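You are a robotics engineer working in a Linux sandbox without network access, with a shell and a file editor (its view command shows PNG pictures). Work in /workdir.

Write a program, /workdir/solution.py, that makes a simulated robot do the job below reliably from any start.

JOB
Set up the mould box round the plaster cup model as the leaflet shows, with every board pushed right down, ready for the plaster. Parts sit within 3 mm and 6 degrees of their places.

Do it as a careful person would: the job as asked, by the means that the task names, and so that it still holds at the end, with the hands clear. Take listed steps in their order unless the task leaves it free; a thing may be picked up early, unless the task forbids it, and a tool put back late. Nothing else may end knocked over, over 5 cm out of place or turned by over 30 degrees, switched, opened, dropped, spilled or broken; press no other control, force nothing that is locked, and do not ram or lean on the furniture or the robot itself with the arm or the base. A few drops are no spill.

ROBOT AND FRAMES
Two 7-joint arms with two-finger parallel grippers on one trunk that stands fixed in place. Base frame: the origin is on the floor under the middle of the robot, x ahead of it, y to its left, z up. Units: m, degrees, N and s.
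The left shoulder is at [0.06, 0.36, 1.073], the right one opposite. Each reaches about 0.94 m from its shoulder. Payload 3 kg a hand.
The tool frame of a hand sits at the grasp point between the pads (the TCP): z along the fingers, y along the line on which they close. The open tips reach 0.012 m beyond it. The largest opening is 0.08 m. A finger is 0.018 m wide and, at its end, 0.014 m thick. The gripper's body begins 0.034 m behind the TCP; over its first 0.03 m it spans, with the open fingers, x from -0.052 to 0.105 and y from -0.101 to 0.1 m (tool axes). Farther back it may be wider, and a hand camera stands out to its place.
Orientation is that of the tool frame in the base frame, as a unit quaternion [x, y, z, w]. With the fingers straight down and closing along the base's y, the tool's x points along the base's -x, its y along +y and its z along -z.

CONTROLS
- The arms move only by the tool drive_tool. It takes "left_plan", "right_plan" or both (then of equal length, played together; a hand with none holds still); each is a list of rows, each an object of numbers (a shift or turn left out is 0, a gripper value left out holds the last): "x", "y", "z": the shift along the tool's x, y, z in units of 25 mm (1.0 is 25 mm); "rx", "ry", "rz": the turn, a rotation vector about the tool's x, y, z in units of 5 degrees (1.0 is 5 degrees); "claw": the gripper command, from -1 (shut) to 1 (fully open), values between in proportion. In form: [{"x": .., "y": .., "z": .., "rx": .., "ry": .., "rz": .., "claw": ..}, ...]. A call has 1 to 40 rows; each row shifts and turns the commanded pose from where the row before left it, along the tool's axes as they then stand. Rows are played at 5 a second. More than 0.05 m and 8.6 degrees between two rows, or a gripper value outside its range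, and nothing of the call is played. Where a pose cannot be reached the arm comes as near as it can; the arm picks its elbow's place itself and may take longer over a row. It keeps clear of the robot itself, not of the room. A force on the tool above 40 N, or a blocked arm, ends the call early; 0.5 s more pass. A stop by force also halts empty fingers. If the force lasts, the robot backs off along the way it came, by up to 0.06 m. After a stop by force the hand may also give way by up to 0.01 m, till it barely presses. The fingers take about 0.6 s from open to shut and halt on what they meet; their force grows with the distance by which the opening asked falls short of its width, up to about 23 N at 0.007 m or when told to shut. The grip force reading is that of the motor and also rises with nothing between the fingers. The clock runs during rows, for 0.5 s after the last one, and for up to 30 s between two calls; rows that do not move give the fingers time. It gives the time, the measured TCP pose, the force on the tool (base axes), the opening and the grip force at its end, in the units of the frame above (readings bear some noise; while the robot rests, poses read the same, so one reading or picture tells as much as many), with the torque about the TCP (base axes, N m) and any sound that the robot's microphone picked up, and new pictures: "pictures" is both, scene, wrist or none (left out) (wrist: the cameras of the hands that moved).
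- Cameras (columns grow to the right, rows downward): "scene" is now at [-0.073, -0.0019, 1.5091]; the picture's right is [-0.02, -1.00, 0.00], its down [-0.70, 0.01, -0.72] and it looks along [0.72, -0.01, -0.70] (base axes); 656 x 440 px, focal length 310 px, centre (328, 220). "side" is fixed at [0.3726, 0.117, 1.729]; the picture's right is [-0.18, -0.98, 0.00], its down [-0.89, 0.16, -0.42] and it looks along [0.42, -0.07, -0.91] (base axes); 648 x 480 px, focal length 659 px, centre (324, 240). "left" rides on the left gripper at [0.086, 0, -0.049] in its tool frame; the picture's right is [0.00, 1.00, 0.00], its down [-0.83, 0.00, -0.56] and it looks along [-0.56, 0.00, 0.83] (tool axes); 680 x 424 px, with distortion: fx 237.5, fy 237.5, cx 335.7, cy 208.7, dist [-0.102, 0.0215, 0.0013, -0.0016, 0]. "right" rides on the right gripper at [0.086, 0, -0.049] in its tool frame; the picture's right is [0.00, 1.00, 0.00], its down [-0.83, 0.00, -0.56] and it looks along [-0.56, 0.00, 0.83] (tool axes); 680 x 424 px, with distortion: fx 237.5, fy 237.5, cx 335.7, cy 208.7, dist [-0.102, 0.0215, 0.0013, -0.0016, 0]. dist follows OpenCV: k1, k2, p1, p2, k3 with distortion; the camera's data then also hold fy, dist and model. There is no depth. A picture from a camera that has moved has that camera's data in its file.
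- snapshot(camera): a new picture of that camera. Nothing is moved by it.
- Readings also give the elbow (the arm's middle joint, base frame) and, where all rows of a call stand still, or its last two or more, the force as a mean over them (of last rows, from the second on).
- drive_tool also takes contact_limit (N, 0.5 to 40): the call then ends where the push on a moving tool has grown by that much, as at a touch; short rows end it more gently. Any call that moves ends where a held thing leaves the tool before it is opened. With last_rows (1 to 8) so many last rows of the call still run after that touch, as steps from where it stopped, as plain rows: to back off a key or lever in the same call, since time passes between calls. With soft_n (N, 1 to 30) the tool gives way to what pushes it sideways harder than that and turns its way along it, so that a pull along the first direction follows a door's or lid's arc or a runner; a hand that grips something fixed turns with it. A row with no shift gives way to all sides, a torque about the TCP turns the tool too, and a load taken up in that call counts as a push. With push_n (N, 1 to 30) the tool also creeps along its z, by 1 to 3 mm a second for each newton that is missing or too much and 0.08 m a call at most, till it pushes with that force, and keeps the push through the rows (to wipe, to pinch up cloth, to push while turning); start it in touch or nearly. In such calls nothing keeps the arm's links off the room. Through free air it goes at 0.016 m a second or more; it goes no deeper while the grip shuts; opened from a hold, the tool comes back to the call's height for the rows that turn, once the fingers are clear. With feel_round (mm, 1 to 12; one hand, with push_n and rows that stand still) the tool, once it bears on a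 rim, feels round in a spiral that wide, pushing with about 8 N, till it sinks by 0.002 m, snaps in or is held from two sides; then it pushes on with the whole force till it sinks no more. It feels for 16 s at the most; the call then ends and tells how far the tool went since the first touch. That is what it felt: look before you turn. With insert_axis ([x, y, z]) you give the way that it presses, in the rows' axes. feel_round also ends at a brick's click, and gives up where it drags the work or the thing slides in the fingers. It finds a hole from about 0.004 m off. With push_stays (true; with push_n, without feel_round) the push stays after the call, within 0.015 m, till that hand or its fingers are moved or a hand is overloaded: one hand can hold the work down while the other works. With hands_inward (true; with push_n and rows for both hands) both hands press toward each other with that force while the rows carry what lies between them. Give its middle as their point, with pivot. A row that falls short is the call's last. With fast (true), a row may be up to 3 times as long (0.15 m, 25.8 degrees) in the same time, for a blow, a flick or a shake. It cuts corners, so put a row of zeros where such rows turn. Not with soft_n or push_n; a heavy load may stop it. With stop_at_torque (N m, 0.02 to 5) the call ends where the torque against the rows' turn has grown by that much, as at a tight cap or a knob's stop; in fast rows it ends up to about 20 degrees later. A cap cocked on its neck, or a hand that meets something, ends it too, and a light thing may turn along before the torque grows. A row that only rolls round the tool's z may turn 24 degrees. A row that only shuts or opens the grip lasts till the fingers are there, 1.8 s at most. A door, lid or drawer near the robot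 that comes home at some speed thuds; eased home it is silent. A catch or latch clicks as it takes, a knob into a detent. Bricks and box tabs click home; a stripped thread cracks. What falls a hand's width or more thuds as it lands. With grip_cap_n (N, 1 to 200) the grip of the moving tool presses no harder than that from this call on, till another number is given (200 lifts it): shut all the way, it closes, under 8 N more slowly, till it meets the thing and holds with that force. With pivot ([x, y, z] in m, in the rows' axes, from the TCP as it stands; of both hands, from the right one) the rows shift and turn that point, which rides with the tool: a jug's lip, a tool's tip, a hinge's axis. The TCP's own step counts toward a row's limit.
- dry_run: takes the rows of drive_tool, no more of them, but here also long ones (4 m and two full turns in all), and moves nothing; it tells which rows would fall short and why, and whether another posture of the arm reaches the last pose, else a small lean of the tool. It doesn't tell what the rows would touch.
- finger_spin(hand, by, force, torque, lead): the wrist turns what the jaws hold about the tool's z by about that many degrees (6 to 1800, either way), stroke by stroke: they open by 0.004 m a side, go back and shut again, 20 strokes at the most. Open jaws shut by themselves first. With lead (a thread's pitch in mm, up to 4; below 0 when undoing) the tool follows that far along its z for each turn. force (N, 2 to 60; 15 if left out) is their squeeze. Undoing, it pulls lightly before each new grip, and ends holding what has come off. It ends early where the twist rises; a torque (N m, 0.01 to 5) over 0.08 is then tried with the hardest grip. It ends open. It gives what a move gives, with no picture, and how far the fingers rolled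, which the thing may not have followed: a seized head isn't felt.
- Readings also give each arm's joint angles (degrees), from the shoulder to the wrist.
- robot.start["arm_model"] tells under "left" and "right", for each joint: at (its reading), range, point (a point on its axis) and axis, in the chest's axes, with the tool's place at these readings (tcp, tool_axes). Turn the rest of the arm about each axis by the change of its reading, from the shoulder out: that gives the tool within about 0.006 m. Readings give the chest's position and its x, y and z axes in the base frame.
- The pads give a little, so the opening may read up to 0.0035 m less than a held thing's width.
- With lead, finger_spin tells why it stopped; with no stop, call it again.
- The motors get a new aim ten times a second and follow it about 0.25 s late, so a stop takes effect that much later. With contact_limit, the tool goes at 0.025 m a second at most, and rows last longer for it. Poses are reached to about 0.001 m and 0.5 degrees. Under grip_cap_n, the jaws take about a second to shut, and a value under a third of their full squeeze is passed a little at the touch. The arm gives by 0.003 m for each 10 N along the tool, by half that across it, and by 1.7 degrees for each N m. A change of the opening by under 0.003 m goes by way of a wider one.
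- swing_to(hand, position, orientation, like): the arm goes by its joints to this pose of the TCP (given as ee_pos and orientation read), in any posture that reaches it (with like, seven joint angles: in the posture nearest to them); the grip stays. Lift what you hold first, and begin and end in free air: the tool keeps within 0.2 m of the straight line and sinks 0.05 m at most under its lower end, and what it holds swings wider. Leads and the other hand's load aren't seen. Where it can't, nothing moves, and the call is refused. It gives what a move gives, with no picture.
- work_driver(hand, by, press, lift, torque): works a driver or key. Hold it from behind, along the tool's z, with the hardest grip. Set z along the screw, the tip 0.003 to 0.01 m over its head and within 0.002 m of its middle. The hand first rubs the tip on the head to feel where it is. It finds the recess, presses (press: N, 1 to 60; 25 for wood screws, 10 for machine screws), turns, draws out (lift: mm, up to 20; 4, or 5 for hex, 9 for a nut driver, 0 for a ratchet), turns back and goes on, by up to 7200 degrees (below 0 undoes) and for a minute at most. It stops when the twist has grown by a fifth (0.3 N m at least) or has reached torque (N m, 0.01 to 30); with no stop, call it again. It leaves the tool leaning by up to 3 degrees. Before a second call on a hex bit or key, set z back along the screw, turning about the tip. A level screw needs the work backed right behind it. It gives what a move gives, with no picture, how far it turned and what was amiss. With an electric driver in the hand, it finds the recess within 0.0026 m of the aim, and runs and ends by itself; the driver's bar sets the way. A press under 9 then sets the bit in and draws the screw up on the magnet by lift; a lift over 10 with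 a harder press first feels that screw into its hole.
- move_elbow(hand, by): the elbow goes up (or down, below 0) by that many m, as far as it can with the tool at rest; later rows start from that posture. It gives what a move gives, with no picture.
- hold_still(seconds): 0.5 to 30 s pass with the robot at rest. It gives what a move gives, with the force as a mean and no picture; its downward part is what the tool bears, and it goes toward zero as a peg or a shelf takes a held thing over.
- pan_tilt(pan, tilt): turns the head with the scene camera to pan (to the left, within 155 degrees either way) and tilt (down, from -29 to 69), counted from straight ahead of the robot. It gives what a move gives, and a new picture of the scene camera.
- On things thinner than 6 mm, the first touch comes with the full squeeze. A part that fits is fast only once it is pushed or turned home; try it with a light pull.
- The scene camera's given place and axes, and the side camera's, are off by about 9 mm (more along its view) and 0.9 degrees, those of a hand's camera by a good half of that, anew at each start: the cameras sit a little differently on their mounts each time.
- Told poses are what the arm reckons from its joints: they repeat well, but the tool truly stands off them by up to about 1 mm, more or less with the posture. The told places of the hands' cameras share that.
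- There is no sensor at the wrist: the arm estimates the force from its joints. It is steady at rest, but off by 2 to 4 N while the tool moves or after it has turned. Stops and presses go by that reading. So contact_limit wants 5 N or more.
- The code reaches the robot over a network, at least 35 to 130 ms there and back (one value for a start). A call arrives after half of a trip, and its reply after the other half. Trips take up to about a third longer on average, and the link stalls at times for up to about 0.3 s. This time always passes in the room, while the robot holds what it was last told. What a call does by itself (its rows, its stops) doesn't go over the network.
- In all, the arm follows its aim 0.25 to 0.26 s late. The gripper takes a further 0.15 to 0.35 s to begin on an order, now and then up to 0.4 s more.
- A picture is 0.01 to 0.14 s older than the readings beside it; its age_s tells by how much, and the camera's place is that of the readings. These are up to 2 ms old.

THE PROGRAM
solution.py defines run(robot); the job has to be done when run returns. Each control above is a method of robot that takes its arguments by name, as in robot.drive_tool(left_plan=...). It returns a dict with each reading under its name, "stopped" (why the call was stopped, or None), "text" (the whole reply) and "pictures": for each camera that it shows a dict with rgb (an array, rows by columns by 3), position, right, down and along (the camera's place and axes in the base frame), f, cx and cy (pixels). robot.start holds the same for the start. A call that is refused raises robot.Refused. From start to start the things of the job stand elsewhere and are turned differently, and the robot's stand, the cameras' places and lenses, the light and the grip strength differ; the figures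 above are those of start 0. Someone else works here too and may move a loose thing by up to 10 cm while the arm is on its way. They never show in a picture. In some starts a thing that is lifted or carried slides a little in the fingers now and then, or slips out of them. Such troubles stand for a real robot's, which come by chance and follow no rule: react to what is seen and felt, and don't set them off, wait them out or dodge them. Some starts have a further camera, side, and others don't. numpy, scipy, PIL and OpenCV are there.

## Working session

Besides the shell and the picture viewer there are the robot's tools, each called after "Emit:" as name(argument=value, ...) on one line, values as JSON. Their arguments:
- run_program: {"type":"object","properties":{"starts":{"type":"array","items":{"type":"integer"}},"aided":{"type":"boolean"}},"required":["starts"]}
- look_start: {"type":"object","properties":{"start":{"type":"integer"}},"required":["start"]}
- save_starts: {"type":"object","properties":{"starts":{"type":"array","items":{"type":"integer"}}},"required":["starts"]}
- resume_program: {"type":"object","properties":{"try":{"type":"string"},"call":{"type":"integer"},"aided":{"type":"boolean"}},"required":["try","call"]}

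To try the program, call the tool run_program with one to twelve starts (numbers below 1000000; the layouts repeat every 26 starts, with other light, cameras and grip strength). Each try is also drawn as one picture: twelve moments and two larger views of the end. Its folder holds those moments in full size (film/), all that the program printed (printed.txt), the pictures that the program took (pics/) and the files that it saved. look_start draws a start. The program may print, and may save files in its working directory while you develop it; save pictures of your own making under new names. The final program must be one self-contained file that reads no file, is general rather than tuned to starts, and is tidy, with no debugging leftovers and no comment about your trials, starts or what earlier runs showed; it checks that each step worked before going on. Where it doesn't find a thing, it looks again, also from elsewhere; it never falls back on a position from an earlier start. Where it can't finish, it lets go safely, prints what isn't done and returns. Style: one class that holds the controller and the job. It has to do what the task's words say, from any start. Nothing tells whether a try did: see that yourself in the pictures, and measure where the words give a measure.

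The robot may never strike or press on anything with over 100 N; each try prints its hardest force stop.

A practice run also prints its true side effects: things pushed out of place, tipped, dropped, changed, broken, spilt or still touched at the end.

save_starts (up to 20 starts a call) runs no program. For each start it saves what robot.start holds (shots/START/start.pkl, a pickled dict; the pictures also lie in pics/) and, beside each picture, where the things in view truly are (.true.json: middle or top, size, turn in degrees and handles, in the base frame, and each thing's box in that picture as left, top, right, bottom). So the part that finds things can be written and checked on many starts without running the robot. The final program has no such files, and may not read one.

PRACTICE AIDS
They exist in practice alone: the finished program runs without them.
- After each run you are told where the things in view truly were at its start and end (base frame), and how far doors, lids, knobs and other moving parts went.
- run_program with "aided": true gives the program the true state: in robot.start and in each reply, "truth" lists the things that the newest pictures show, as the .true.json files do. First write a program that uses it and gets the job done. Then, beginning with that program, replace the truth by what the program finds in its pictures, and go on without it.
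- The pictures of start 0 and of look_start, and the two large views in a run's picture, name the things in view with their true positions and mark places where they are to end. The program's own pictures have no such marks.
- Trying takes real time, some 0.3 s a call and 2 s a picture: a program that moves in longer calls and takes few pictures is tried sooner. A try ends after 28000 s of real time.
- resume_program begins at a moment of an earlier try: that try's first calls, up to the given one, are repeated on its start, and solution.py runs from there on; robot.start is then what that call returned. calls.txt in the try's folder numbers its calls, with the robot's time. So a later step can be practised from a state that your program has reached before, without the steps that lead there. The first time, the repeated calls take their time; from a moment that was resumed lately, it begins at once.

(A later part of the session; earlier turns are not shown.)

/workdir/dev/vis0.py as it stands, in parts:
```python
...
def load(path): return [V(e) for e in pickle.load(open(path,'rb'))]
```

Emit:
run_program(starts=[313,314,315,316,317,318,319,320,321,322,323,324])

```text
start 313: the program ran to its end; ended at 612 s after 451 calls; force stops 0; side effects: none; picture: runs/028_start313/film.png
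truly, at the start (base frame, m): casting plate middle [0.79, 0.072, 0.769], turned -101.0 degrees; mould key middle [0.719, 0.254, 0.748], turned -71.0 degrees; mould key middle [0.86, 0.272, 0.748], turned -127.0 degrees; mould key middle [0.727, 0.212, 0.748], turned -98.0 degrees; mould key middle [0.885, 0.213, 0.748], turned -73.0 degrees; pouring collar middle [0.599, 0.184, 0.746], turned -87.0 degrees; plaster cup model middle [0.629, 0.106, 0.766], turned -80.0 degrees; foot ring middle [0.618, -0.041, 0.745], turned -75.0 degrees; pale cottle board middle [0.729, -0.121, 0.788], turned -8.0 degrees; dark cottle board middle [0.723, -0.157, 0.788], turned -8.0 degrees; pale cottle board middle [0.718, -0.194, 0.788], turned -8.0 degrees; dark cottle board middle [0.713, -0.23, 0.788], turned -8.0 degrees; bridge bar middle [0.734, -0.084, 0.763], turned -8.0 degrees; board rack middle [0.723, -0.157, 0.751], turned -98.0 degrees; colour pot middle [0.715, 0.392, 0.75], turned -84.0 degrees; colour pot middle [0.805, 0.39, 0.75], turned -84.0 degrees
truly, at the end (base frame, m): casting plate middle [0.673, 0.054, 0.769], turned -103.0 degrees; mould key middle [0.701, 0.01, 0.772], turned -82.0 degrees; mould key middle [0.629, 0.026, 0.772], turned 131.0 degrees; mould key middle [0.718, 0.082, 0.772], turned -96.0 degrees; mould key middle [0.646, 0.098, 0.772], turned -133.0 degrees; pouring collar middle [0.673, 0.054, 0.77], turned -115.0 degrees; plaster cup model middle [0.673, 0.054, 0.802], turned -126.0 degrees; foot ring middle [0.673, 0.054, 0.826], turned -75.0 degrees; pale cottle board middle [0.731, 0.041, 0.801], turned 77.0 degrees; dark cottle board middle [0.66, -0.004, 0.801], turned -13.0 degrees; pale cottle board middle [0.615,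 0.067, 0.801], turned 77.0 degrees; dark cottle board middle [0.686, 0.112, 0.801], turned -13.0 degrees; bridge bar middle [0.673, 0.054, 0.849], turned -103.0 degrees; brown mailer right front ear middle [0.616, 0.547, 0.741], turned to -0.0 degrees (shut 90.0, open 0.0); colour pot middle [0.715, 0.392, 0.75], turned -84.0 degrees; brown mailer right inner wall middle [0.697, 0.484, 0.741], turned to 0.0 degrees (shut 90.0, open 0.0)
truly, parts that move: brown mailer right inner wall turns from 90 (shut) to 0 (open) degrees: 0 at the start, 0 to 0 on the way, 0 at the end; brown mailer right front ear turns from 90 (shut) to 0 (open) degrees: -0 at the start, -0 to -0 on the way, -0 at the end

start 314: the program ran to its end; ended at 801 s after 507 calls; force stops 1, the hardest at 40 N; side effects: none; picture: runs/028_start314/film.png
truly, at the start (base frame, m): casting plate middle [0.796, 0.081, 0.769], turned -105.0 degrees; mould key middle [0.781, 0.281, 0.748], turned -117.0 degrees; mould key middle [0.722, 0.252, 0.748], turned -91.0 degrees; mould key middle [0.836, 0.238, 0.748], turned -86.0 degrees; mould key middle [0.781, 0.235, 0.748], turned -103.0 degrees; pouring collar middle [0.627, 0.174, 0.746], turned -82.0 degrees; plaster cup model middle [0.61, 0.087, 0.766], turned -90.0 degrees; foot ring middle [0.622, -0.024, 0.745], turned -112.0 degrees; pale cottle board middle [0.816, -0.12, 0.788], turned 3.0 degrees; dark cottle board middle [0.818, -0.157, 0.788], turned 3.0 degrees; pale cottle board middle [0.82, -0.194, 0.788], turned 3.0 degrees; dark cottle board middle [0.822, -0.231, 0.788], turned 3.0 degrees; bridge bar middle [0.814, -0.083, 0.763], turned 3.0 degrees; colour pot middle [0.715, 0.392, 0.75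], turned -84.0 degrees; brown mailer right inner wall middle [0.697, 0.484, 0.741], turned to 0.0 degrees (shut 90.0, open 0.0); brown mailer right front ear middle [0.615, 0.547, 0.741], turned to -0.0 degrees (shut 90.0, open 0.0)
truly, at the end (base frame, m): casting plate middle [0.673, 0.048, 0.769], turned -101.0 degrees; mould key middle [0.63, 0.019, 0.772], turned -178.0 degrees; mould key middle [0.717, 0.078, 0.772], turned -132.0 degrees; mould key middle [0.644, 0.091, 0.772], turned -85.0 degrees; mould key middle [0.703, 0.005, 0.772], turned -112.0 degrees; pouring collar middle [0.673, 0.048, 0.77], turned -124.0 degrees; plaster cup model middle [0.674, 0.048, 0.802], turned -151.0 degrees; foot ring middle [0.674, 0.049, 0.826], turned -98.0 degrees; pale cottle board middle [0.732, 0.038, 0.801], turned 80.0 degrees; dark cottle board middle [0.662, -0.01, 0.802], turned -10.0 degrees; pale cottle board middle [0.615, 0.06, 0.801], turned 80.0 degrees; dark cottle board middle [0.684, 0.107, 0.801], turned -10.0 degrees; bridge bar middle [0.673, 0.049, 0.849], turned 80.0 degrees; brown mailer right front ear middle [0.615, 0.547, 0.741], turned to -0.0 degrees (shut 90.0, open 0.0); colour pot middle [0.715, 0.392, 0.75], turned -84.0 degrees; brown mailer right inner wall middle [0.697, 0.484, 0.741], turned to 0.0 degrees (shut 90.0, open 0.0)
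truly, parts that move: brown mailer right inner wall turns from 90 (shut) to 0 (open) degrees: 0 at the start, 0 to 0 on the way, 0 at the end; brown mailer right front ear turns from 90 (shut) to 0 (open) degrees: -0 at the start, -0 to -0 on the way, -0 at the end

start 315: the program ran to its end; ended at 575 s after 434 calls; force stops 0; side effects: none; picture: runs/028_start315/film.png
truly, at the start (base frame, m): casting plate middle [0.798, 0.071, 0.769], turned -106.0 degrees; mould key middle [0.728, 0.246, 0.748], turned -92.0 degrees; mould key middle [0.773, 0.235, 0.748], turned -67.0 degrees; mould key middle [0.848, 0.222, 0.748], turned -73.0 degrees; mould key middle [0.856, 0.263, 0.748], turned -119.0 degrees; pouring collar middle [0.727, 0.315, 0.746], turned -113.0 degrees; plaster cup model middle [0.616, 0.092, 0.766], turned -86.0 degrees; foot ring middle [0.627, 0.011, 0.745], turned -64.0 degrees; pale cottle board middle [0.747, -0.116, 0.788], turned 7.0 degrees; dark cottle board middle [0.752, -0.153, 0.788], turned 7.0 degrees; pale cottle board middle [0.756, -0.19, 0.788], turned 7.0 degrees; dark cottle board middle [0.761, -0.226, 0.788], turned 7.0 degrees; bridge bar middle [0.743, -0.08, 0.763], turned 7.0 degrees; board rack middle [0.752, -0.153, 0.751], turned -83.0 degrees; colour pot middle [0.715, 0.392, 0.75], turned -84.0 degrees; brown mailer right front ear middle [0.616, 0.547, 0.741], turned to -0.0 degrees (shut 90.0, open 0.0)
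truly, at the end (base frame, m): casting plate middle [0.664, 0.059, 0.769], turned -107.0 degrees; mould key middle [0.711, 0.083, 0.772], turned -139.0 degrees; mould key middle [0.69, 0.013, 0.772], turned -81.0 degrees; mould key middle [0.619, 0.034, 0.772], turned -149.0 degrees; mould key middle [0.64, 0.105, 0.772], turned -154.0 degrees; pouring collar middle [0.665, 0.059, 0.77], turned -159.0 degrees; plaster cup model middle [0.664, 0.059, 0.802], turned -112.0 degrees; foot ring middle [0.665, 0.059, 0.826], turned -30.0 degrees; pale cottle board middle [0.721, 0.042, 0.801], turned 73.0 degrees; dark cottle board middle [0.647, 0.002, 0.801], turned 163.0 degrees; pale cottle board middle [0.607, 0.077, 0.801], turned 73.0 degrees; dark cottle board middle [0.681, 0.116, 0.802], turned -17.0 degrees; bridge bar middle [0.665, 0.059, 0.849], turned -107.0 degrees; brown mailer right front ear middle [0.616, 0.547, 0.741], turned to -0.0 degrees (shut 90.0, open 0.0); colour pot middle [0.715, 0.392, 0.75], turned -84.0 degrees; brown mailer right inner wall middle [0.697, 0.484, 0.741], turned to 0.0 degrees (shut 90.0, open 0.0)
truly, parts that move: brown mailer right front ear turns from 90 (shut) to 0 (open) degrees: -0 at the start, -0 to -0 on the way, -0 at the end; brown mailer right inner wall turns from 90 (shut) to 0 (open) degrees: 0 at the start, 0 to 0 on the way, 0 at the end

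start 316: the program ran to its end; ended at 618 s after 443 calls; force stops 0; side effects: none; picture: runs/028_start316/film.png
truly, at the start (base frame, m): casting plate middle [0.807, 0.093, 0.769], turned -84.0 degrees; mould key middle [0.793, 0.281, 0.748], turned -61.0 degrees; mould key middle [0.676, 0.182, 0.748], turned -121.0 degrees; mould key middle [0.746, 0.265, 0.748], turned -72.0 degrees; mould key middle [0.845, 0.226, 0.748], turned -84.0 degrees; pouring collar middle [0.668, 0.276, 0.746], turned -116.0 degrees; plaster cup model middle [0.615, 0.103, 0.766], turned -72.0 degrees; foot ring middle [0.643, -0.054, 0.745], turned -81.0 degrees; pale cottle board middle [0.832, -0.096, 0.788], turned -9.0 degrees; dark cottle board middle [0.826, -0.133, 0.788], turned -9.0 degrees; pale cottle board middle [0.82, -0.169, 0.788], turned -9.0 degrees; dark cottle board middle [0.814, -0.206, 0.788], turned -9.0 degrees; bridge bar middle [0.838, -0.06, 0.763], turned -9.0 degrees; board rack middle [0.826, -0.133, 0.751], turned -99.0 degrees; colour pot middle [0.715, 0.392, 0.75], turned -84.0 degrees
truly, at the end (base frame, m): casting plate middle [0.662, 0.053, 0.769], turned -85.0 degrees; mould key middle [0.702, 0.02, 0.772], turned -85.0 degrees; mould key middle [0.628, 0.013, 0.772], turned -130.0 degrees; mould key middle [0.695, 0.093, 0.772], turned -97.0 degrees; mould key middle [0.622, 0.087, 0.772], turned -110.0 degrees; pouring collar middle [0.662, 0.053, 0.77], turned -125.0 degrees; plaster cup model middle [0.662, 0.053, 0.802], turned -125.0 degrees; foot ring middle [0.661, 0.053, 0.826], turned -75.0 degrees; pale cottle board middle [0.721, 0.059, 0.801], turned 95.0 degrees; dark cottle board middle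 [0.667, -0.006, 0.801], turned 5.0 degrees; pale cottle board middle [0.602, 0.048, 0.801], turned 95.0 degrees; dark cottle board middle [0.656, 0.112, 0.801], turned 5.0 degrees; bridge bar middle [0.662, 0.053, 0.849], turned -85.0 degrees; brown mailer right front ear middle [0.615, 0.547, 0.741], turned to -0.0 degrees (shut 90.0, open 0.0); colour pot middle [0.715, 0.392, 0.75], turned -84.0 degrees; brown mailer right inner wall middle [0.697, 0.484, 0.741], turned to 0.0 degrees (shut 90.0, open 0.0)
truly, parts that move: brown mailer right front ear turns from 90 (shut) to 0 (open) degrees: -0 at the start, -0 to -0 on the way, -0 at the end; brown mailer right inner wall turns from 90 (shut) to 0 (open) degrees: 0 at the start, 0 to 0 on the way, 0 at the end

start 317: the program ran to its end; ended at 629 s after 442 calls; force stops 0; side effects: none; picture: runs/028_start317/film.png
truly, at the start (base frame, m): casting plate middle [0.812, 0.08, 0.769], turned -88.0 degrees; mould key middle [0.642, 0.174, 0.748], turned -104.0 degrees; mould key middle [0.777, 0.206, 0.748], turned -63.0 degrees; mould key middle [0.855, 0.253, 0.748], turned -100.0 degrees; mould key middle [0.904, 0.216, 0.748], turned -107.0 degrees; pouring collar middle [0.65, 0.26, 0.746], turned -87.0 degrees; plaster cup model middle [0.646, 0.095, 0.766], turned -96.0 degrees; foot ring middle [0.634, 0.021, 0.745], turned -96.0 degrees; pale cottle board middle [0.77, -0.114, 0.788], turned 2.0 degrees; dark cottle board middle [0.771, -0.151, 0.788], turned 2.0 degrees; pale cottle board middle [0.772, -0.188, 0.788], turned 2.0 degrees; dark cottle board middle [0.774, -0.225, 0.788], turned 2.0 degrees; bridge bar middle [0.768, -0.077, 0.763], turned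 2.0 degrees; board rack middle [0.771, -0.151, 0.751], turned -88.0 degrees; colour pot middle [0.715, 0.392, 0.75], turned -84.0 degrees; colour pot middle [0.805, 0.39, 0.75], turned -84.0 degrees
truly, at the end (base frame, m): casting plate middle [0.665, 0.045, 0.769], turned -88.0 degrees; mould key middle [0.704, 0.009, 0.772], turned -102.0 degrees; mould key middle [0.701, 0.083, 0.772], turned -60.0 degrees; mould key middle [0.63, 0.006, 0.772], turned -172.0 degrees; mould key middle [0.627, 0.08, 0.772], turned 150.0 degrees; pouring collar middle [0.666, 0.044, 0.77], turned -99.0 degrees; plaster cup model middle [0.665, 0.045, 0.802], turned -152.0 degrees; foot ring middle [0.665, 0.045, 0.826], turned -61.0 degrees; pale cottle board middle [0.725, 0.048, 0.801], turned 92.0 degrees; dark cottle board middle [0.668, -0.014, 0.802], turned 2.0 degrees; pale cottle board middle [0.606, 0.043, 0.801], turned 92.0 degrees; dark cottle board middle [0.663, 0.105, 0.801], turned 2.0 degrees; bridge bar middle [0.666, 0.045, 0.849], turned -87.0 degrees; brown mailer right front ear middle [0.616, 0.547, 0.741], turned to -0.0 degrees (shut 90.0, open 0.0); colour pot middle [0.715, 0.392, 0.75], turned -84.0 degrees; brown mailer right inner wall middle [0.697, 0.484, 0.741], turned to 0.0 degrees (shut 90.0, open 0.0)
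truly, parts that move: brown mailer right inner wall turns from 90 (shut) to 0 (open) degrees: 0 at the start, 0 to 0 on the way, 0 at the end; brown mailer right front ear turns from 90 (shut) to 0 (open) degrees: -0 at the start, -0 to -0 on the way, -0 at the end

start 318: the program ran to its end; ended at 558 s after 417 calls; force stops 0; side effects: none; picture: runs/028_start318/film.png
truly, at the start (base frame, m): casting plate middle [0.8, 0.049, 0.769], turned -91.0 degrees; mould key middle [0.762, 0.285, 0.748], turned -50.0 degrees; mould key middle [0.727, 0.196, 0.748], turned -73.0 degrees; mould key middle [0.837, 0.236, 0.748], turned -85.0 degrees; mould key middle [0.801, 0.171, 0.748], turned -93.0 degrees; pouring collar middle [0.622, 0.229, 0.746], turned -64.0 degrees; plaster cup model middle [0.651, 0.116, 0.766], turned -82.0 degrees; foot ring middle [0.613, 0.033, 0.745], turned -86.0 degrees; pale cottle board middle [0.83, -0.121, 0.788], turned -9.0 degrees; dark cottle board middle [0.824, -0.158, 0.788], turned -9.0 degrees; pale cottle board middle [0.819, -0.195, 0.788], turned -9.0 degrees; dark cottle board middle [0.813, -0.231, 0.788], turned -9.0 degrees; bridge bar middle [0.835, -0.085, 0.763], turned -9.0 degrees; colour pot middle [0.715, 0.392, 0.75], turned -84.0 degrees; brown mailer right inner wall middle [0.697, 0.484, 0.741], turned to 0.0 degrees (shut 90.0, open 0.0); colour pot middle [0.805, 0.39, 0.75], turned -84.0 degrees
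truly, at the end (base frame, m): casting plate middle [0.673, 0.037, 0.769], turned -91.0 degrees; mould key middle [0.71, -0.001, 0.772], turned -52.0 degrees; mould key middle [0.635, 0.001, 0.772], turned -88.0 degrees; mould key middle [0.711, 0.073, 0.772], turned -116.0 degrees; mould key middle [0.637, 0.075, 0.772], turned -64.0 degrees; pouring collar middle [0.673, 0.036, 0.77], turned -80.0 degrees; plaster cup model middle [0.673, 0.037, 0.802], turned -128.0 degrees; foot ring middle [0.673, 0.037, 0.826], turned -73.0 degrees; pale cottle board middle [0.733, 0.036, 0.801], turned 89.0 degrees; dark cottle board middle [0.672, -0.023, 0.801], turned -1.0 degrees; pale cottle board middle [0.614, 0.039, 0.801], turned 89.0 degrees; dark cottle board middle [0.675, 0.096, 0.801], turned -1.0 degrees; bridge bar middle [0.673, 0.037, 0.849], turned -91.0 degrees; brown mailer right front ear middle [0.616, 0.547, 0.741], turned to -0.0 degrees (shut 90.0, open 0.0); colour pot middle [0.715, 0.392, 0.75], turned -84.0 degrees; brown mailer right inner wall middle [0.697, 0.484, 0.741], turned to 0.0 degrees (shut 90.0, open 0.0)
truly, parts that move: brown mailer right inner wall turns from 90 (shut) to 0 (open) degrees: 0 at the start, 0 to 0 on the way, 0 at the end; brown mailer right front ear turns from 90 (shut) to 0 (open) degrees: -0 at the start, -0 to -0 on the way, -0 at the end

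start 319: the program ran to its end; ended at 652 s after 487 calls; force stops 0; side effects: none; picture: runs/028_start319/film.png
truly, at the start (base frame, m): casting plate middle [0.783, 0.061, 0.769], turned -95.0 degrees; mould key middle [0.741, 0.27, 0.748], turned -123.0 degrees; mould key middle [0.779, 0.251, 0.748], turned -95.0 degrees; mould key middle [0.785, 0.203, 0.748], turned -67.0 degrees; mould key middle [0.867, 0.199, 0.748], turned -63.0 degrees; pouring collar middle [0.645, 0.234, 0.746], turned -95.0 degrees; plaster cup model middle [0.618, 0.102, 0.766], turned -107.0 degrees; foot ring middle [0.625, 0.011, 0.745], turned -109.0 degrees; pale cottle board middle [0.796, -0.122, 0.788], turned 7.0 degrees; dark cottle board middle [0.8, -0.159, 0.788], turned 7.0 degrees; pale cottle board middle [0.805, -0.196, 0.788], turned 7.0 degrees; dark cottle board middle [0.809, -0.233, 0.788], turned 7.0 degrees; bridge bar middle [0.791, -0.086, 0.763], turned 7.0 degrees; colour pot middle [0.715, 0.392, 0.75], turned -84.0 degrees; brown mailer right inner wall middle [0.697, 0.484, 0.741], turned to 0.0 degrees (shut 90.0, open 0.0); brown mailer right front ear middle [0.615, 0.547, 0.741], turned to -0.0 degrees (shut 90.0, open 0.0)
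truly, at the end (base frame, m): casting plate middle [0.673, 0.045, 0.769], turned -98.0 degrees; mould key middle [0.715, 0.077, 0.772], turned -176.0 degrees; mould key middle [0.705, 0.004, 0.772], turned -100.0 degrees; mould key middle [0.632, 0.013, 0.772], turned -74.0 degrees; mould key middle [0.642, 0.087, 0.772], turned -148.0 degrees; pouring collar middle [0.673, 0.045, 0.77], turned -117.0 degrees; plaster cup model middle [0.673, 0.045, 0.802], turned -141.0 degrees; foot ring middle [0.672, 0.045, 0.826], turned -159.0 degrees; pale cottle board middle [0.732, 0.037, 0.801], turned 82.0 degrees; dark cottle board middle [0.665, -0.014, 0.801], turned -8.0 degrees; pale cottle board middle [0.614, 0.054, 0.801], turned 82.0 degrees; dark cottle board middle [0.682, 0.104, 0.801], turned -8.0 degrees; bridge bar middle [0.673, 0.045, 0.849], turned -98.0 degrees; brown mailer right front ear middle [0.615, 0.547, 0.741], turned to -0.0 degrees (shut 90.0, open 0.0); colour pot middle [0.715, 0.392, 0.75], turned -84.0 degrees; brown mailer right inner wall middle [0.697, 0.484, 0.741], turned to 0.0 degrees (shut 90.0, open 0.0)
truly, parts that move: brown mailer right inner wall turns from 90 (shut) to 0 (open) degrees: 0 at the start, 0 to 0 on the way, 0 at the end; brown mailer right front ear turns from 90 (shut) to 0 (open) degrees: -0 at the start, -0 to -0 on the way, -0 at the end

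start 320: the program ran to its end; ended at 655 s after 480 calls; force stops 0; side effects: none; picture: runs/028_start320/film.png
truly, at the start (base frame, m): casting plate middle [0.833, 0.063, 0.769], turned -84.0 degrees; mould key middle [0.634, 0.208, 0.748], turned -77.0 degrees; mould key middle [0.704, 0.168, 0.748], turned -119.0 degrees; mould key middle [0.738, 0.227, 0.748], turned -117.0 degrees; mould key middle [0.851, 0.287, 0.748], turned -90.0 degrees; pouring collar middle [0.748, 0.305, 0.746], turned -122.0 degrees; plaster cup model middle [0.618, 0.088, 0.766], turned -111.0 degrees; foot ring middle [0.601, 0.014, 0.745], turned -56.0 degrees; pale cottle board middle [0.785, -0.114, 0.788], turned 3.0 degrees; dark cottle board middle [0.787, -0.151, 0.788], turned 3.0 degrees; pale cottle board middle [0.789, -0.188, 0.788], turned 3.0 degrees; dark cottle board middle [0.791, -0.225, 0.788], turned 3.0 degrees; bridge bar middle [0.783, -0.077, 0.763], turned 3.0 degrees; board rack middle [0.787, -0.151, 0.751], turned -87.0 degrees; colour pot middle [0.715, 0.392, 0.75], turned -84.0 degrees; brown mailer right inner wall middle [0.697, 0.484, 0.741], turned to 0.0 degrees (shut 90.0, open 0.0)
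truly, at the end (base frame, m): casting plate middle [0.673, 0.031, 0.769], turned -79.0 degrees; mould key middle [0.716, 0.002, 0.772], turned -68.0 degrees; mould key middle [0.643, -0.013, 0.772], turned -123.0 degrees; mould key middle [0.702, 0.074, 0.772], turned -155.0 degrees; mould key middle [0.629, 0.061, 0.772], turned -110.0 degrees; pouring collar middle [0.673, 0.031, 0.77], turned -140.0 degrees; plaster cup model middle [0.673, 0.031, 0.802], turned -173.0 degrees; foot ring middle [0.673, 0.031, 0.826], turned -44.0 degrees; pale cottle board middle [0.731, 0.043, 0.801], turned 101.0 degrees; dark cottle board middle [0.684, -0.027, 0.801], turned 11.0 degrees; pale cottle board middle [0.614, 0.02, 0.801], turned 101.0 degrees; dark cottle board middle [0.662, 0.09, 0.802], turned 11.0 degrees; bridge bar middle [0.673, 0.031, 0.849], turned -79.0 degrees; brown mailer right front ear middle [0.616, 0.547, 0.741], turned to -0.0 degrees (shut 90.0, open 0.0); colour pot middle [0.715, 0.392, 0.75], turned -84.0 degrees; brown mailer right inner wall middle [0.697, 0.484, 0.741], turned to 0.0 degrees (shut 90.0, open 0.0)
truly, parts that move: brown mailer right inner wall turns from 90 (shut) to 0 (open) degrees: 0 at the start, 0 to 0 on the way, 0 at the end; brown mailer right front ear turns from 90 (shut) to 0 (open) degrees: -0 at the start, -0 to -0 on the way, -0 at the end

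start 321: the program ran to its end; ended at 601 s after 441 calls; force stops 0; side effects: none; picture: runs/028_start321/film.png
truly, at the start (base frame, m): casting plate middle [0.786, 0.093, 0.769], turned -83.0 degrees; mould key middle [0.815, 0.277, 0.748], turned -72.0 degrees; mould key middle [0.717, 0.246, 0.748], turned -113.0 degrees; mould key middle [0.797, 0.224, 0.748], turned -53.0 degrees; mould key middle [0.876, 0.279, 0.748], turned -65.0 degrees; pouring collar middle [0.648, 0.277, 0.746], turned -80.0 degrees; plaster cup model middle [0.611, 0.104, 0.766], turned -75.0 degrees; foot ring middle [0.624, -0.018, 0.745], turned -63.0 degrees; pale cottle board middle [0.747, -0.105, 0.788], turned -4.0 degrees; dark cottle board middle [0.744, -0.142, 0.788], turned -4.0 degrees; pale cottle board middle [0.742, -0.179, 0.788], turned -4.0 degrees; dark cottle board middle [0.74, -0.216, 0.788], turned -4.0 degrees; bridge bar middle [0.749, -0.069, 0.763], turned -4.0 degrees; board rack middle [0.744, -0.142, 0.751], turned -94.0 degrees; colour pot middle [0.715, 0.392, 0.75], turned -84.0 degrees; brown mailer right inner wall middle [0.697, 0.484, 0.741], turned to 0.0 degrees (shut 90.0, open 0.0)
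truly, at the end (base frame, m): casting plate middle [0.661, 0.051, 0.769], turned -67.0 degrees; mould key middle [0.682, 0.099, 0.772], turned -95.0 degrees; mould key middle [0.71, 0.031, 0.772], turned -104.0 degrees; mould key middle [0.642, 0.002, 0.772], turned -29.0 degrees; mould key middle [0.613, 0.071, 0.772], turned -89.0 degrees; pouring collar middle [0.661, 0.05, 0.77], turned -75.0 degrees; plaster cup model middle [0.661, 0.051, 0.802], turned -140.0 degrees; foot ring middle [0.661, 0.051, 0.826], turned -61.0 degrees; pale cottle board middle [0.716, 0.074, 0.801], turned 113.0 degrees; dark cottle board middle [0.685, -0.004, 0.801], turned 23.0 degrees; pale cottle board middle [0.606, 0.028, 0.801], turned 113.0 degrees; dark cottle board middle [0.638, 0.106, 0.801], turned 23.0 degrees; bridge bar middle [0.661, 0.051, 0.849], turned -67.0 degrees; brown mailer right front ear middle [0.616, 0.547, 0.741], turned to -0.0 degrees (shut 90.0, open 0.0); colour pot middle [0.715, 0.392, 0.75], turned -84.0 degrees; brown mailer right inner wall middle [0.697, 0.484, 0.741], turned to 0.0 degrees (shut 90.0, open 0.0)
truly, parts that move: brown mailer right inner wall turns from 90 (shut) to 0 (open) degrees: 0 at the start, 0 to 0 on the way, 0 at the end; brown mailer right front ear turns from 90 (shut) to 0 (open) degrees: -0 at the start, -0 to -0 on the way, -0 at the end

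start 322: the program ran to its end; ended at 756 s after 519 calls; force stops 0; side effects: none; picture: runs/028_start322/film.png
truly, at the start (base frame, m): casting plate middle [0.794, 0.095, 0.769], turned -89.0 degrees; mould key middle [0.74, 0.211, 0.748], turned -90.0 degrees; mould key middle [0.777, 0.225, 0.748], turned -103.0 degrees; mould key middle [0.783, 0.277, 0.748], turned -119.0 degrees; mould key middle [0.87, 0.275, 0.748], turned -78.0 degrees; pouring collar middle [0.702, 0.284, 0.746], turned -87.0 degrees; plaster cup model middle [0.658, 0.1, 0.766], turned -92.0 degrees; foot ring middle [0.584, 0.065, 0.745], turned -94.0 degrees; pale cottle board middle [0.825, -0.114, 0.788], turned -39.0 degrees; dark cottle board middle [0.801, -0.143, 0.788], turned -39.0 degrees; pale cottle board middle [0.778, -0.172, 0.788], turned -39.0 degrees; dark cottle board middle [0.755, -0.2, 0.788], turned -39.0 degrees; bridge bar middle [0.848, -0.086, 0.763], turned -39.0 degrees; board rack middle [0.801, -0.143, 0.751], turned -129.0 degrees; colour pot middle [0.715, 0.392, 0.75], turned -84.0 degrees; colour pot middle [0.805, 0.39, 0.75], turned -84.0 degrees
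truly, at the end (base frame, m): casting plate middle [0.708, 0.126, 0.769], turned -95.0 degrees; mould key middle [0.675, 0.166, 0.772], turned -84.0 degrees; mould key middle [0.668, 0.092, 0.772], turned -94.0 degrees; mould key middle [0.749, 0.159, 0.772], turned -154.0 degrees; mould key middle [0.742, 0.085, 0.772], turned -97.0 degrees; pouring collar middle [0.709, 0.126, 0.77], turned -121.0 degrees; plaster cup model middle [0.709, 0.126, 0.802], turned -134.0 degrees; foot ring middle [0.709, 0.126, 0.826], turned -107.0 degrees; pale cottle board middle [0.649, 0.132, 0.801], turned -95.0 degrees; dark cottle board middle [0.714, 0.185, 0.802], turned 175.0 degrees; pale cottle board middle [0.768, 0.121, 0.801], turned -95.0 degrees; dark cottle board middle [0.703, 0.067, 0.802], turned 175.0 degrees; bridge bar middle [0.709, 0.126, 0.849], turned 84.0 degrees; brown mailer right front ear middle [0.616, 0.547, 0.741], turned to -0.0 degrees (shut 90.0, open 0.0); colour pot middle [0.715, 0.392, 0.75], turned -84.0 degrees; brown mailer right inner wall middle [0.697, 0.484, 0.741], turned to 0.0 degrees (shut 90.0, open 0.0)
truly, parts that move: brown mailer right inner wall turns from 90 (shut) to 0 (open) degrees: 0 at the start, 0 to 0 on the way, 0 at the end; brown mailer right front ear turns from 90 (shut) to 0 (open) degrees: -0 at the start, -0 to -0 on the way, -0 at the end

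start 323: the program ran to its end; ended at 647 s after 474 calls; force stops 0; side effects: none; picture: runs/028_start323/film.png
truly, at the start (base frame, m): casting plate middle [0.79, 0.064, 0.769], turned -85.0 degrees; mould key middle [0.746, 0.21, 0.748], turned -67.0 degrees; mould key middle [0.741, 0.258, 0.748], turned -122.0 degrees; mould key middle [0.819, 0.261, 0.748], turned -72.0 degrees; mould key middle [0.882, 0.277, 0.748], turned -93.0 degrees; pouring collar middle [0.674, 0.217, 0.746], turned -96.0 degrees; plaster cup model middle [0.612, 0.095, 0.766], turned -98.0 degrees; foot ring middle [0.654, 0.032, 0.745], turned -87.0 degrees; pale cottle board middle [0.818, -0.124, 0.788], turned 8.0 degrees; dark cottle board middle [0.823, -0.161, 0.788], turned 8.0 degrees; pale cottle board middle [0.828, -0.198, 0.788], turned 8.0 degrees; dark cottle board middle [0.833, -0.234, 0.788], turned 8.0 degrees; bridge bar middle [0.813, -0.088, 0.763], turned 8.0 degrees; board rack middle [0.823, -0.161, 0.751], turned -82.0 degrees; colour pot middle [0.715, 0.392, 0.75], turned -84.0 degrees
truly, at the end (base frame, m): casting plate middle [0.676, 0.031, 0.769], turned -90.0 degrees; mould key middle [0.713, -0.005, 0.772], turned -51.0 degrees; mould key middle [0.713, 0.068, 0.772], turned -152.0 degrees; mould key middle [0.639, -0.006, 0.772], turned -116.0 degrees; mould key middle [0.639, 0.068, 0.772], turned -154.0 degrees; pouring collar middle [0.676, 0.031, 0.77], turned -109.0 degrees; plaster cup model middle [0.676, 0.031, 0.802], turned -90.0 degrees; foot ring middle [0.676, 0.032, 0.826], turned -154.0 degrees; pale cottle board middle [0.735, 0.032, 0.801], turned 90.0 degrees; dark cottle board middle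 [0.676, -0.028, 0.801], turned 0.0 degrees; pale cottle board middle [0.616, 0.031, 0.801], turned 90.0 degrees; dark cottle board middle [0.675, 0.091, 0.801], turned 0.0 degrees; bridge bar middle [0.675, 0.031, 0.849], turned -90.0 degrees; brown mailer right front ear middle [0.615, 0.547, 0.741], turned to -0.0 degrees (shut 90.0, open 0.0); colour pot middle [0.715, 0.392, 0.75], turned -84.0 degrees; brown mailer right inner wall middle [0.697, 0.484, 0.741], turned to 0.0 degrees (shut 90.0, open 0.0)
truly, parts that move: brown mailer right front ear turns from 90 (shut) to 0 (open) degrees: -0 at the start, -0 to -0 on the way, -0 at the end; brown mailer right inner wall turns from 90 (shut) to 0 (open) degrees: 0 at the start, 0 to 0 on the way, 0 at the end

start 324: the program ran to its end; ended at 607 s after 436 calls; force stops 0; side effects: none; picture: runs/028_start324/film.png
truly, at the start (base frame, m): casting plate middle [0.778, 0.082, 0.769], turned -89.0 degrees; mould key middle [0.821, 0.29, 0.748], turned -64.0 degrees; mould key middle [0.758, 0.208, 0.748], turned -72.0 degrees; mould key middle [0.713, 0.226, 0.748], turned -81.0 degrees; mould key middle [0.877, 0.241, 0.748], turned -103.0 degrees; pouring collar middle [0.643, 0.259, 0.746], turned -103.0 degrees; plaster cup model middle [0.607, 0.118, 0.766], turned -105.0 degrees; foot ring middle [0.628, 0.03, 0.745], turned -62.0 degrees; pale cottle board middle [0.695, -0.079, 0.788], turned 0.0 degrees; dark cottle board middle [0.695, -0.116, 0.788], turned 0.0 degrees; pale cottle board middle [0.695, -0.153, 0.788], turned 0.0 degrees; dark cottle board middle [0.695, -0.19, 0.788], turned 0.0 degrees; bridge bar middle [0.694, -0.042, 0.763], turned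 0.0 degrees; board rack middle [0.695, -0.116, 0.751], turned -90.0 degrees; colour pot middle [0.715, 0.392, 0.75], turned -84.0 degrees; colour pot middle [0.805, 0.39, 0.75], turned -84.0 degrees
truly, at the end (base frame, m): casting plate middle [0.651, 0.143, 0.769], turned -89.0 degrees; mould key middle [0.688, 0.181, 0.772], turned -109.0 degrees; mould key middle [0.615, 0.106, 0.772], turned -70.0 degrees; mould key middle [0.689, 0.106, 0.772], turned -95.0 degrees; mould key middle [0.614, 0.18, 0.772], turned -164.0 degrees; pouring collar middle [0.651, 0.143, 0.77], turned -117.0 degrees; plaster cup model middle [0.651, 0.144, 0.802], turned -161.0 degrees; foot ring middle [0.651, 0.144, 0.826], turned 47.0 degrees; pale cottle board middle [0.711, 0.144, 0.801], turned -89.0 degrees; dark cottle board middle [0.651, 0.084, 0.802], turned 1.0 degrees; pale cottle board middle [0.592, 0.143, 0.801], turned 91.0 degrees; dark cottle board middle [0.651, 0.203, 0.801], turned 1.0 degrees; bridge bar middle [0.651, 0.144, 0.849], turned 91.0 degrees; brown mailer right front ear middle [0.616, 0.547, 0.741], turned to -0.0 degrees (shut 90.0, open 0.0); colour pot middle [0.715, 0.392, 0.75], turned -84.0 degrees; brown mailer right inner wall middle [0.697, 0.484, 0.741], turned to 0.0 degrees (shut 90.0, open 0.0)
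truly, parts that move: brown mailer right inner wall turns from 90 (shut) to 0 (open) degrees: 0 at the start, 0 to 0 on the way, 0 at the end; brown mailer right front ear turns from 90 (shut) to 0 (open) degrees: -0 at the start, -0 to -0 on the way, -0 at the end
```

```bash
cd /workdir && cat > dev/t72.py <<'EOF'
import numpy as np, json, glob
T={
313:"673 54 -103|701 10 772;629 26 772;718 82 772;646 98 772|673 54 770;673 54 802;673 54 826|731 41 801 77;660 -4 801 -13;615 67 801 77;686 112 801 -13;673 54 849 -103",
314:"673 48 -101|630 19 772;717 78 772;644 91 772;703 5 772|673 48 770;674 48 802;674 49 826|732 38 801 80;662 -10 802 -10;615 60 801 80;684 107 801 -10;673 49 849 80",
315:"664 59 -107|711 83 772;690 13 772;619 34 772;640 105 772|665 59 770;664 59 802;665 59 826|721 42 801 73;647 2 801 163;607 77 801 73;681 116 802 -17;665 59 849 -107",
316:"662 53 -85|702 20 772;628 13 772;695 93 772;622 87 772|662 53 770;662 53 802;661 53 826|721 59 801 95;667 -6 801 5;602 48 801 95;656 112 801 5;662 53 849 -85",
317:"665 45 -88|704 9 772;701 83 772;630 6 772;627 80 772|666 44 770;665 45 802;665 45 826|725 48 801 92;668 -14 802 2;606 43 801 92;663 105 801 2;666 45 849 -87",
318:"673 37 -91|710 -1 772;635 1 772;711 73 772;637 75 772|673 36 770;673 37 802;673 37 826|733 36 801 89;672 -23 801 -1;614 39 801 89;675 96 801 -1;673 37 849 -91",
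319:"673 45 -98|715 77 772;705 4 772;632 13 772;642 87 772|673 45 770;673 45 802;672 45 826|732 37 801 82;665 -14 801 -8;614 54 801 82;682 104 801 -8;673 45 849 -98",
320:"673 31 -79|716 2 772;643 -13 772;702 74 772;629 61 772|673 31 770;673 31 802;673 31 826|731 43 801 101;684 -27 801 11;614 20 801 101;662 90 802 11;673 31 849 -79",
321:"661 51 -67|682 99 772;710 31 772;642 2 772;613 71 772|661 50 770;661 51 802;661 51 826|716 74 801 113;685 -4 801 23;606 28 801 113;638 106 801 23;661 51 849 -67",
322:"708 126 -95|675 166 772;668 92 772;749 159 772;742 85 772|709 126 770;709 126 802;709 126 826|649 132 801 -95;714 185 802 175;768 121 801 -95;703 67 802 175;709 126 849 84",
323:"676 31 -90|713 -5 772;713 68 772;639 -6 772;639 68 772|676 31 770;676 31 802;676 32 826|735 32 801 90;676 -28 801 0;616 31 801 90;675 91 801 0;675 31 849 -90",
324:"651 143 -89|688 181 772;615 106 772;689 106 772;614 180 772|651 143 770;651 144 802;651 144 826|711 144 801 -89;651 84 802 1;592 143 801 91;651 203 801 1;651 144 849 91"}
for s,t in T.items():
    p,k,r,b=[np.array([[float(v) for v in x.split()] for x in g.split(';')]) for g in t.split('|')]
    a=np.radians(p[0,2]); R=np.array([[np.cos(a),-np.sin(a)],[np.sin(a),np.cos(a)]])
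    loc=lambda q: np.c_[np.abs((q[:,:2]-p[0,:2])@R),q[:,2]]
    e=np.r_[np.linalg.norm(loc(k)-(37.5,37.5,772),axis=1),np.linalg.norm(loc(r)-[(0,0,770),(0,0,802),(0,0,826)],axis=1),
            np.linalg.norm(loc(b)-[(0,59.5,801.5),(59.5,0,801.5),(0,59.5,801.5),(59.5,0,801.5),(0,0,849)],axis=1)]
    turn=np.abs((b[:,3]-p[0,2]-(0,90,0,90,0)+90)%180-90)
    fs=sorted(f for f in glob.glob(f'/workdir/runs/028_start{s}/pics/*.json') if 'true' not in f and not f.split('/')[-1].startswith('000'))
    z=[json.load(open(f))['position'][2] for f in fs]
    high=[f.split('/')[-1][:-5] for i,f in enumerate(fs) if z[i]>1.06 and i>15 and z[i-1]<=1.06]
    print(s,'worst %.1f mm, %.0f deg'%(e.max(),turn.max()),len(fs),'pictures; looked over the table again at',high)
EOF
python dev/t72.py; wc -c runs/028_start*/printed.txt; cat dev/t71.py; ls runs/028_start314; head -5 runs/028_start314/calls.txt; grep -n -i "stop\|left the\|thud\|slid" runs/028_start*/calls.txt | head -40
```

```text
313 worst 1.5 mm, 0 deg 100 pictures; looked over the table again at []
314 worst 1.6 mm, 1 deg 122 pictures; looked over the table again at ['247_left', '296_right']
315 worst 1.8 mm, 0 deg 102 pictures; looked over the table again at []
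316 worst 1.3 mm, 0 deg 103 pictures; looked over the table again at []
317 worst 1.4 mm, 1 deg 100 pictures; looked over the table again at []
318 worst 1.2 mm, 0 deg 99 pictures; looked over the table again at []
319 worst 1.4 mm, 0 deg 110 pictures; looked over the table again at ['493_right']
320 worst 1.2 mm, 0 deg 114 pictures; looked over the table again at ['172_left']
321 worst 1.6 mm, 0 deg 104 pictures; looked over the table again at []
322 worst 1.3 mm, 1 deg 118 pictures; looked over the table again at ['264_left']
323 worst 1.6 mm, 0 deg 103 pictures; looked over the table again at []
324 worst 1.4 mm, 0 deg 103 pictures; looked over the table again at []
0 runs/028_start313/printed.txt
0 runs/028_start314/printed.txt
0 runs/028_start315/printed.txt
0 runs/028_start316/printed.txt
0 runs/028_start317/printed.txt
0 runs/028_start318/printed.txt
0 runs/028_start319/printed.txt
0 runs/028_start320/printed.txt
0 runs/028_start321/printed.txt
0 runs/028_start322/printed.txt
0 runs/028_start323/printed.txt
0 runs/028_start324/printed.txt
0 total
import glob, cv2, numpy as np, json
ev=[(301,488),(302,157),(302,266),(304,209),(305,336),(309,134),(311,137),(311,191),(311,334),(312,233)]
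rows=[]
for s,c in ev:
    fs=sorted(f for f in glob.glob(f'/workdir/runs/026_start{s}/pics/*.png') if not f.split('/')[-1].startswith('000'))
    i=[k for k,f in enumerate(fs) if int(f.split('/')[-1].split('_')[0])==c][0]
    row=[]
    for f in fs[i-4:i]+[fs[min(i+4,len(fs)-1)]]:
        im=cv2.imread(f); h,w=im.shape[:2]; im=cv2.resize(im[:int(h*.9),int(w*.2):int(w*.8)],(380,355),interpolation=cv2.INTER_AREA)
        cv2.putText(im,f'{s} {f.split("/")[-1][:-4]}',(4,16),0,.55,(255,0,255),1,cv2.LINE_AA); row.append(im)
    rows.append(np.hstack(row))
cv2.imwrite('/tmp/e1.png',np.vstack(rows[:5])); cv2.imwrite('/tmp/e2.png',np.vstack(rows[5:]))
calls.txt
film
film.png
pics
printed.txt
solution.py
1 1.3 s drive_tool
2 2.5 s drive_tool
3 3.5 s drive_tool
4 4.5 s drive_tool
5 5.7 s drive_tool
```

View /workdir/runs/028_start314/film.png

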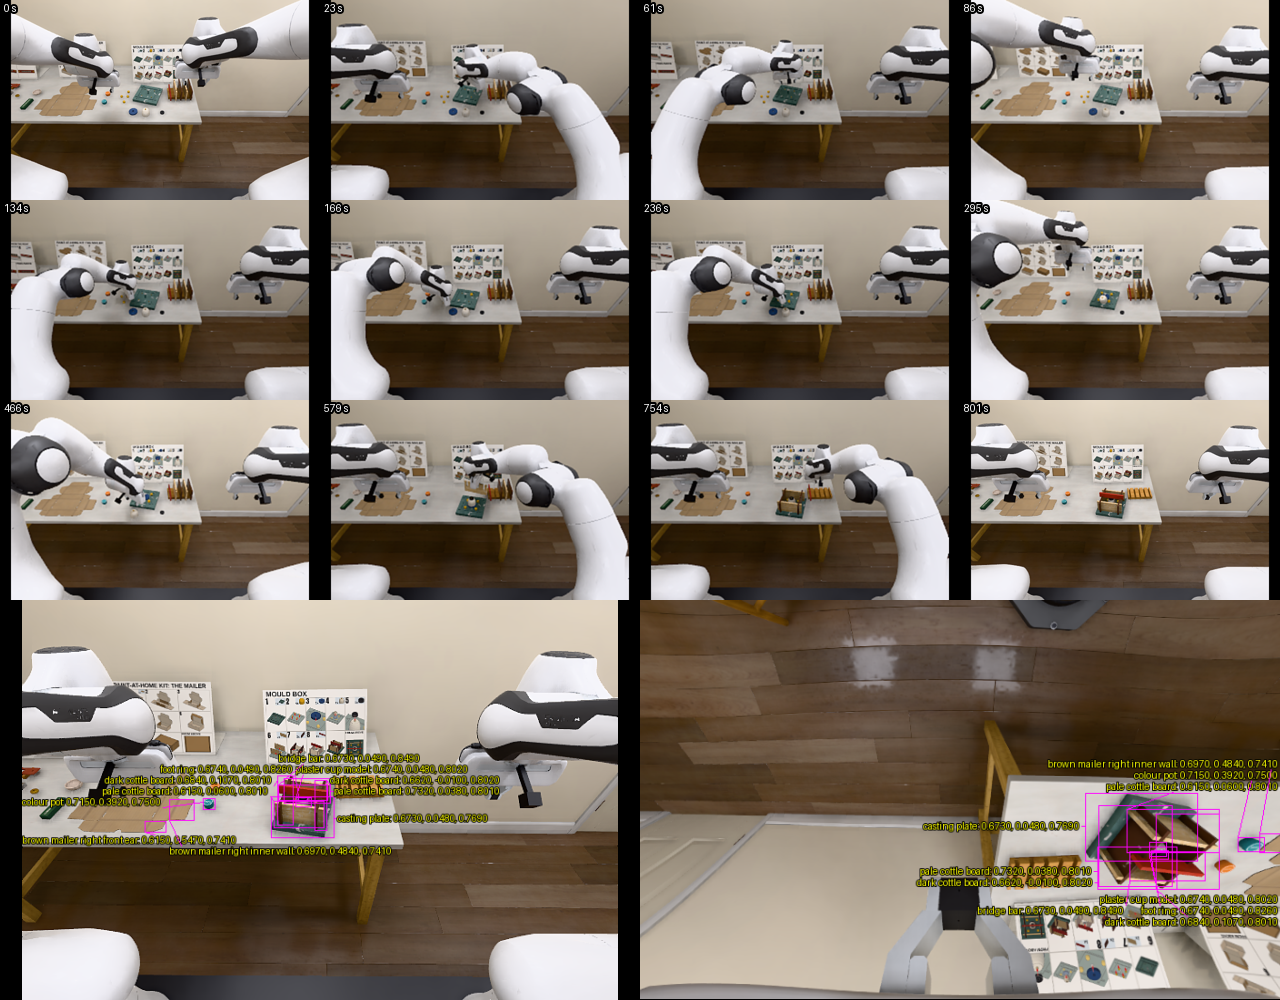

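```bash
cd /workdir && cat > dev/t73.py <<'EOF'
import glob, cv2, numpy as np, json
ev=[(314,247),(314,296),(319,493),(320,172),(322,264)]
rows=[]
for s,c in ev:
    fs=sorted(f for f in glob.glob(f'/workdir/runs/028_start{s}/pics/*.png') if not f.split('/')[-1].startswith('000'))
    i=[k for k,f in enumerate(fs) if int(f.split('/')[-1].split('_')[0])==c][0]
    row=[]
    for f in fs[i-4:i]+[fs[min(i+4,len(fs)-1)]]:
        im=cv2.imread(f); h,w=im.shape[:2]; im=cv2.resize(im[:int(h*.9),int(w*.2):int(w*.8)],(380,355),interpolation=cv2.INTER_AREA)
        cv2.putText(im,f'{s} {f.split("/")[-1][:-4]}',(4,16),0,.55,(255,0,255),1,cv2.LINE_AA); row.append(im)
    rows.append(np.hstack(row))
cv2.imwrite('/tmp/e3.png',np.vstack(rows))
EOF
python dev/t73.py; ls runs/028_start314/pics | grep png | tr '\n' ' '; echo; awk '{if (NR>1) {d=$2-p; if (d>6) print $1, $2, d, $4}; p=$2}' runs/028_start314/calls.txt
```

```text
000_left.png 000_right.png 000_scene.png 000_side.png 010_right.png 016_right.png 025_right.png 031_right.png 034_right.png 049_left.png 055_left.png 063_left.png 069_left.png 073_left.png 079_left.png 084_left.png 089_left.png 092_left.png 097_left.png 101_left.png 110_left.png 112_left.png 114_left.png 119_left.png 123_left.png 126_left.png 132_left.png 139_left.png 141_left.png 143_left.png 148_left.png 152_left.png 155_left.png 161_left.png 165_left.png 167_left.png 171_left.png 176_left.png 178_left.png 184_left.png 187_left.png 189_left.png 193_left.png 196_left.png 198_left.png 205_left.png 207_left.png 209_left.png 215_left.png 219_left.png 221_left.png 228_left.png 231_left.png 233_left.png 238_left.png 247_left.png 249_left.png 251_left.png 253_left.png 255_left.png 260_left.png 263_left.png 266_left.png 274_right.png 276_right.png 296_right.png 298_right.png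 300_right.png 302_right.png 304_right.png 311_left.png 314_left.png 318_left.png 322_left.png 324_left.png 329_left.png 332_left.png 334_left.png 341_left.png 343_left.png 351_left.png 353_left.png 355_left.png 361_left.png 364_left.png 366_left.png 372_left.png 374_left.png 383_left.png 389_right.png 391_right.png 396_right.png 401_right.png 403_right.png 410_right.png 417_right.png 420_right.png 422_right.png 427_right.png 431_right.png 433_right.png 440_right.png 447_right.png 451_right.png 453_right.png 458_right.png 462_right.png 464_right.png 469_right.png 477_right.png 486_right.png 490_right.png 492_right.png 499_right.png 503_right.png 505_right.png 509_right.png 515_right.png 522_right.png 525_right.png 528_right.png 533_right.png 537_right.png 539_right.png 546_right.png 553_right.png 
82 110.2 11.3 drive_tool
222 334.8 30.8 drive_tool
232 365.1 16.7 drive_tool
267 433.7 13.6 drive_tool
280 466.3 12.8 drive_tool
```

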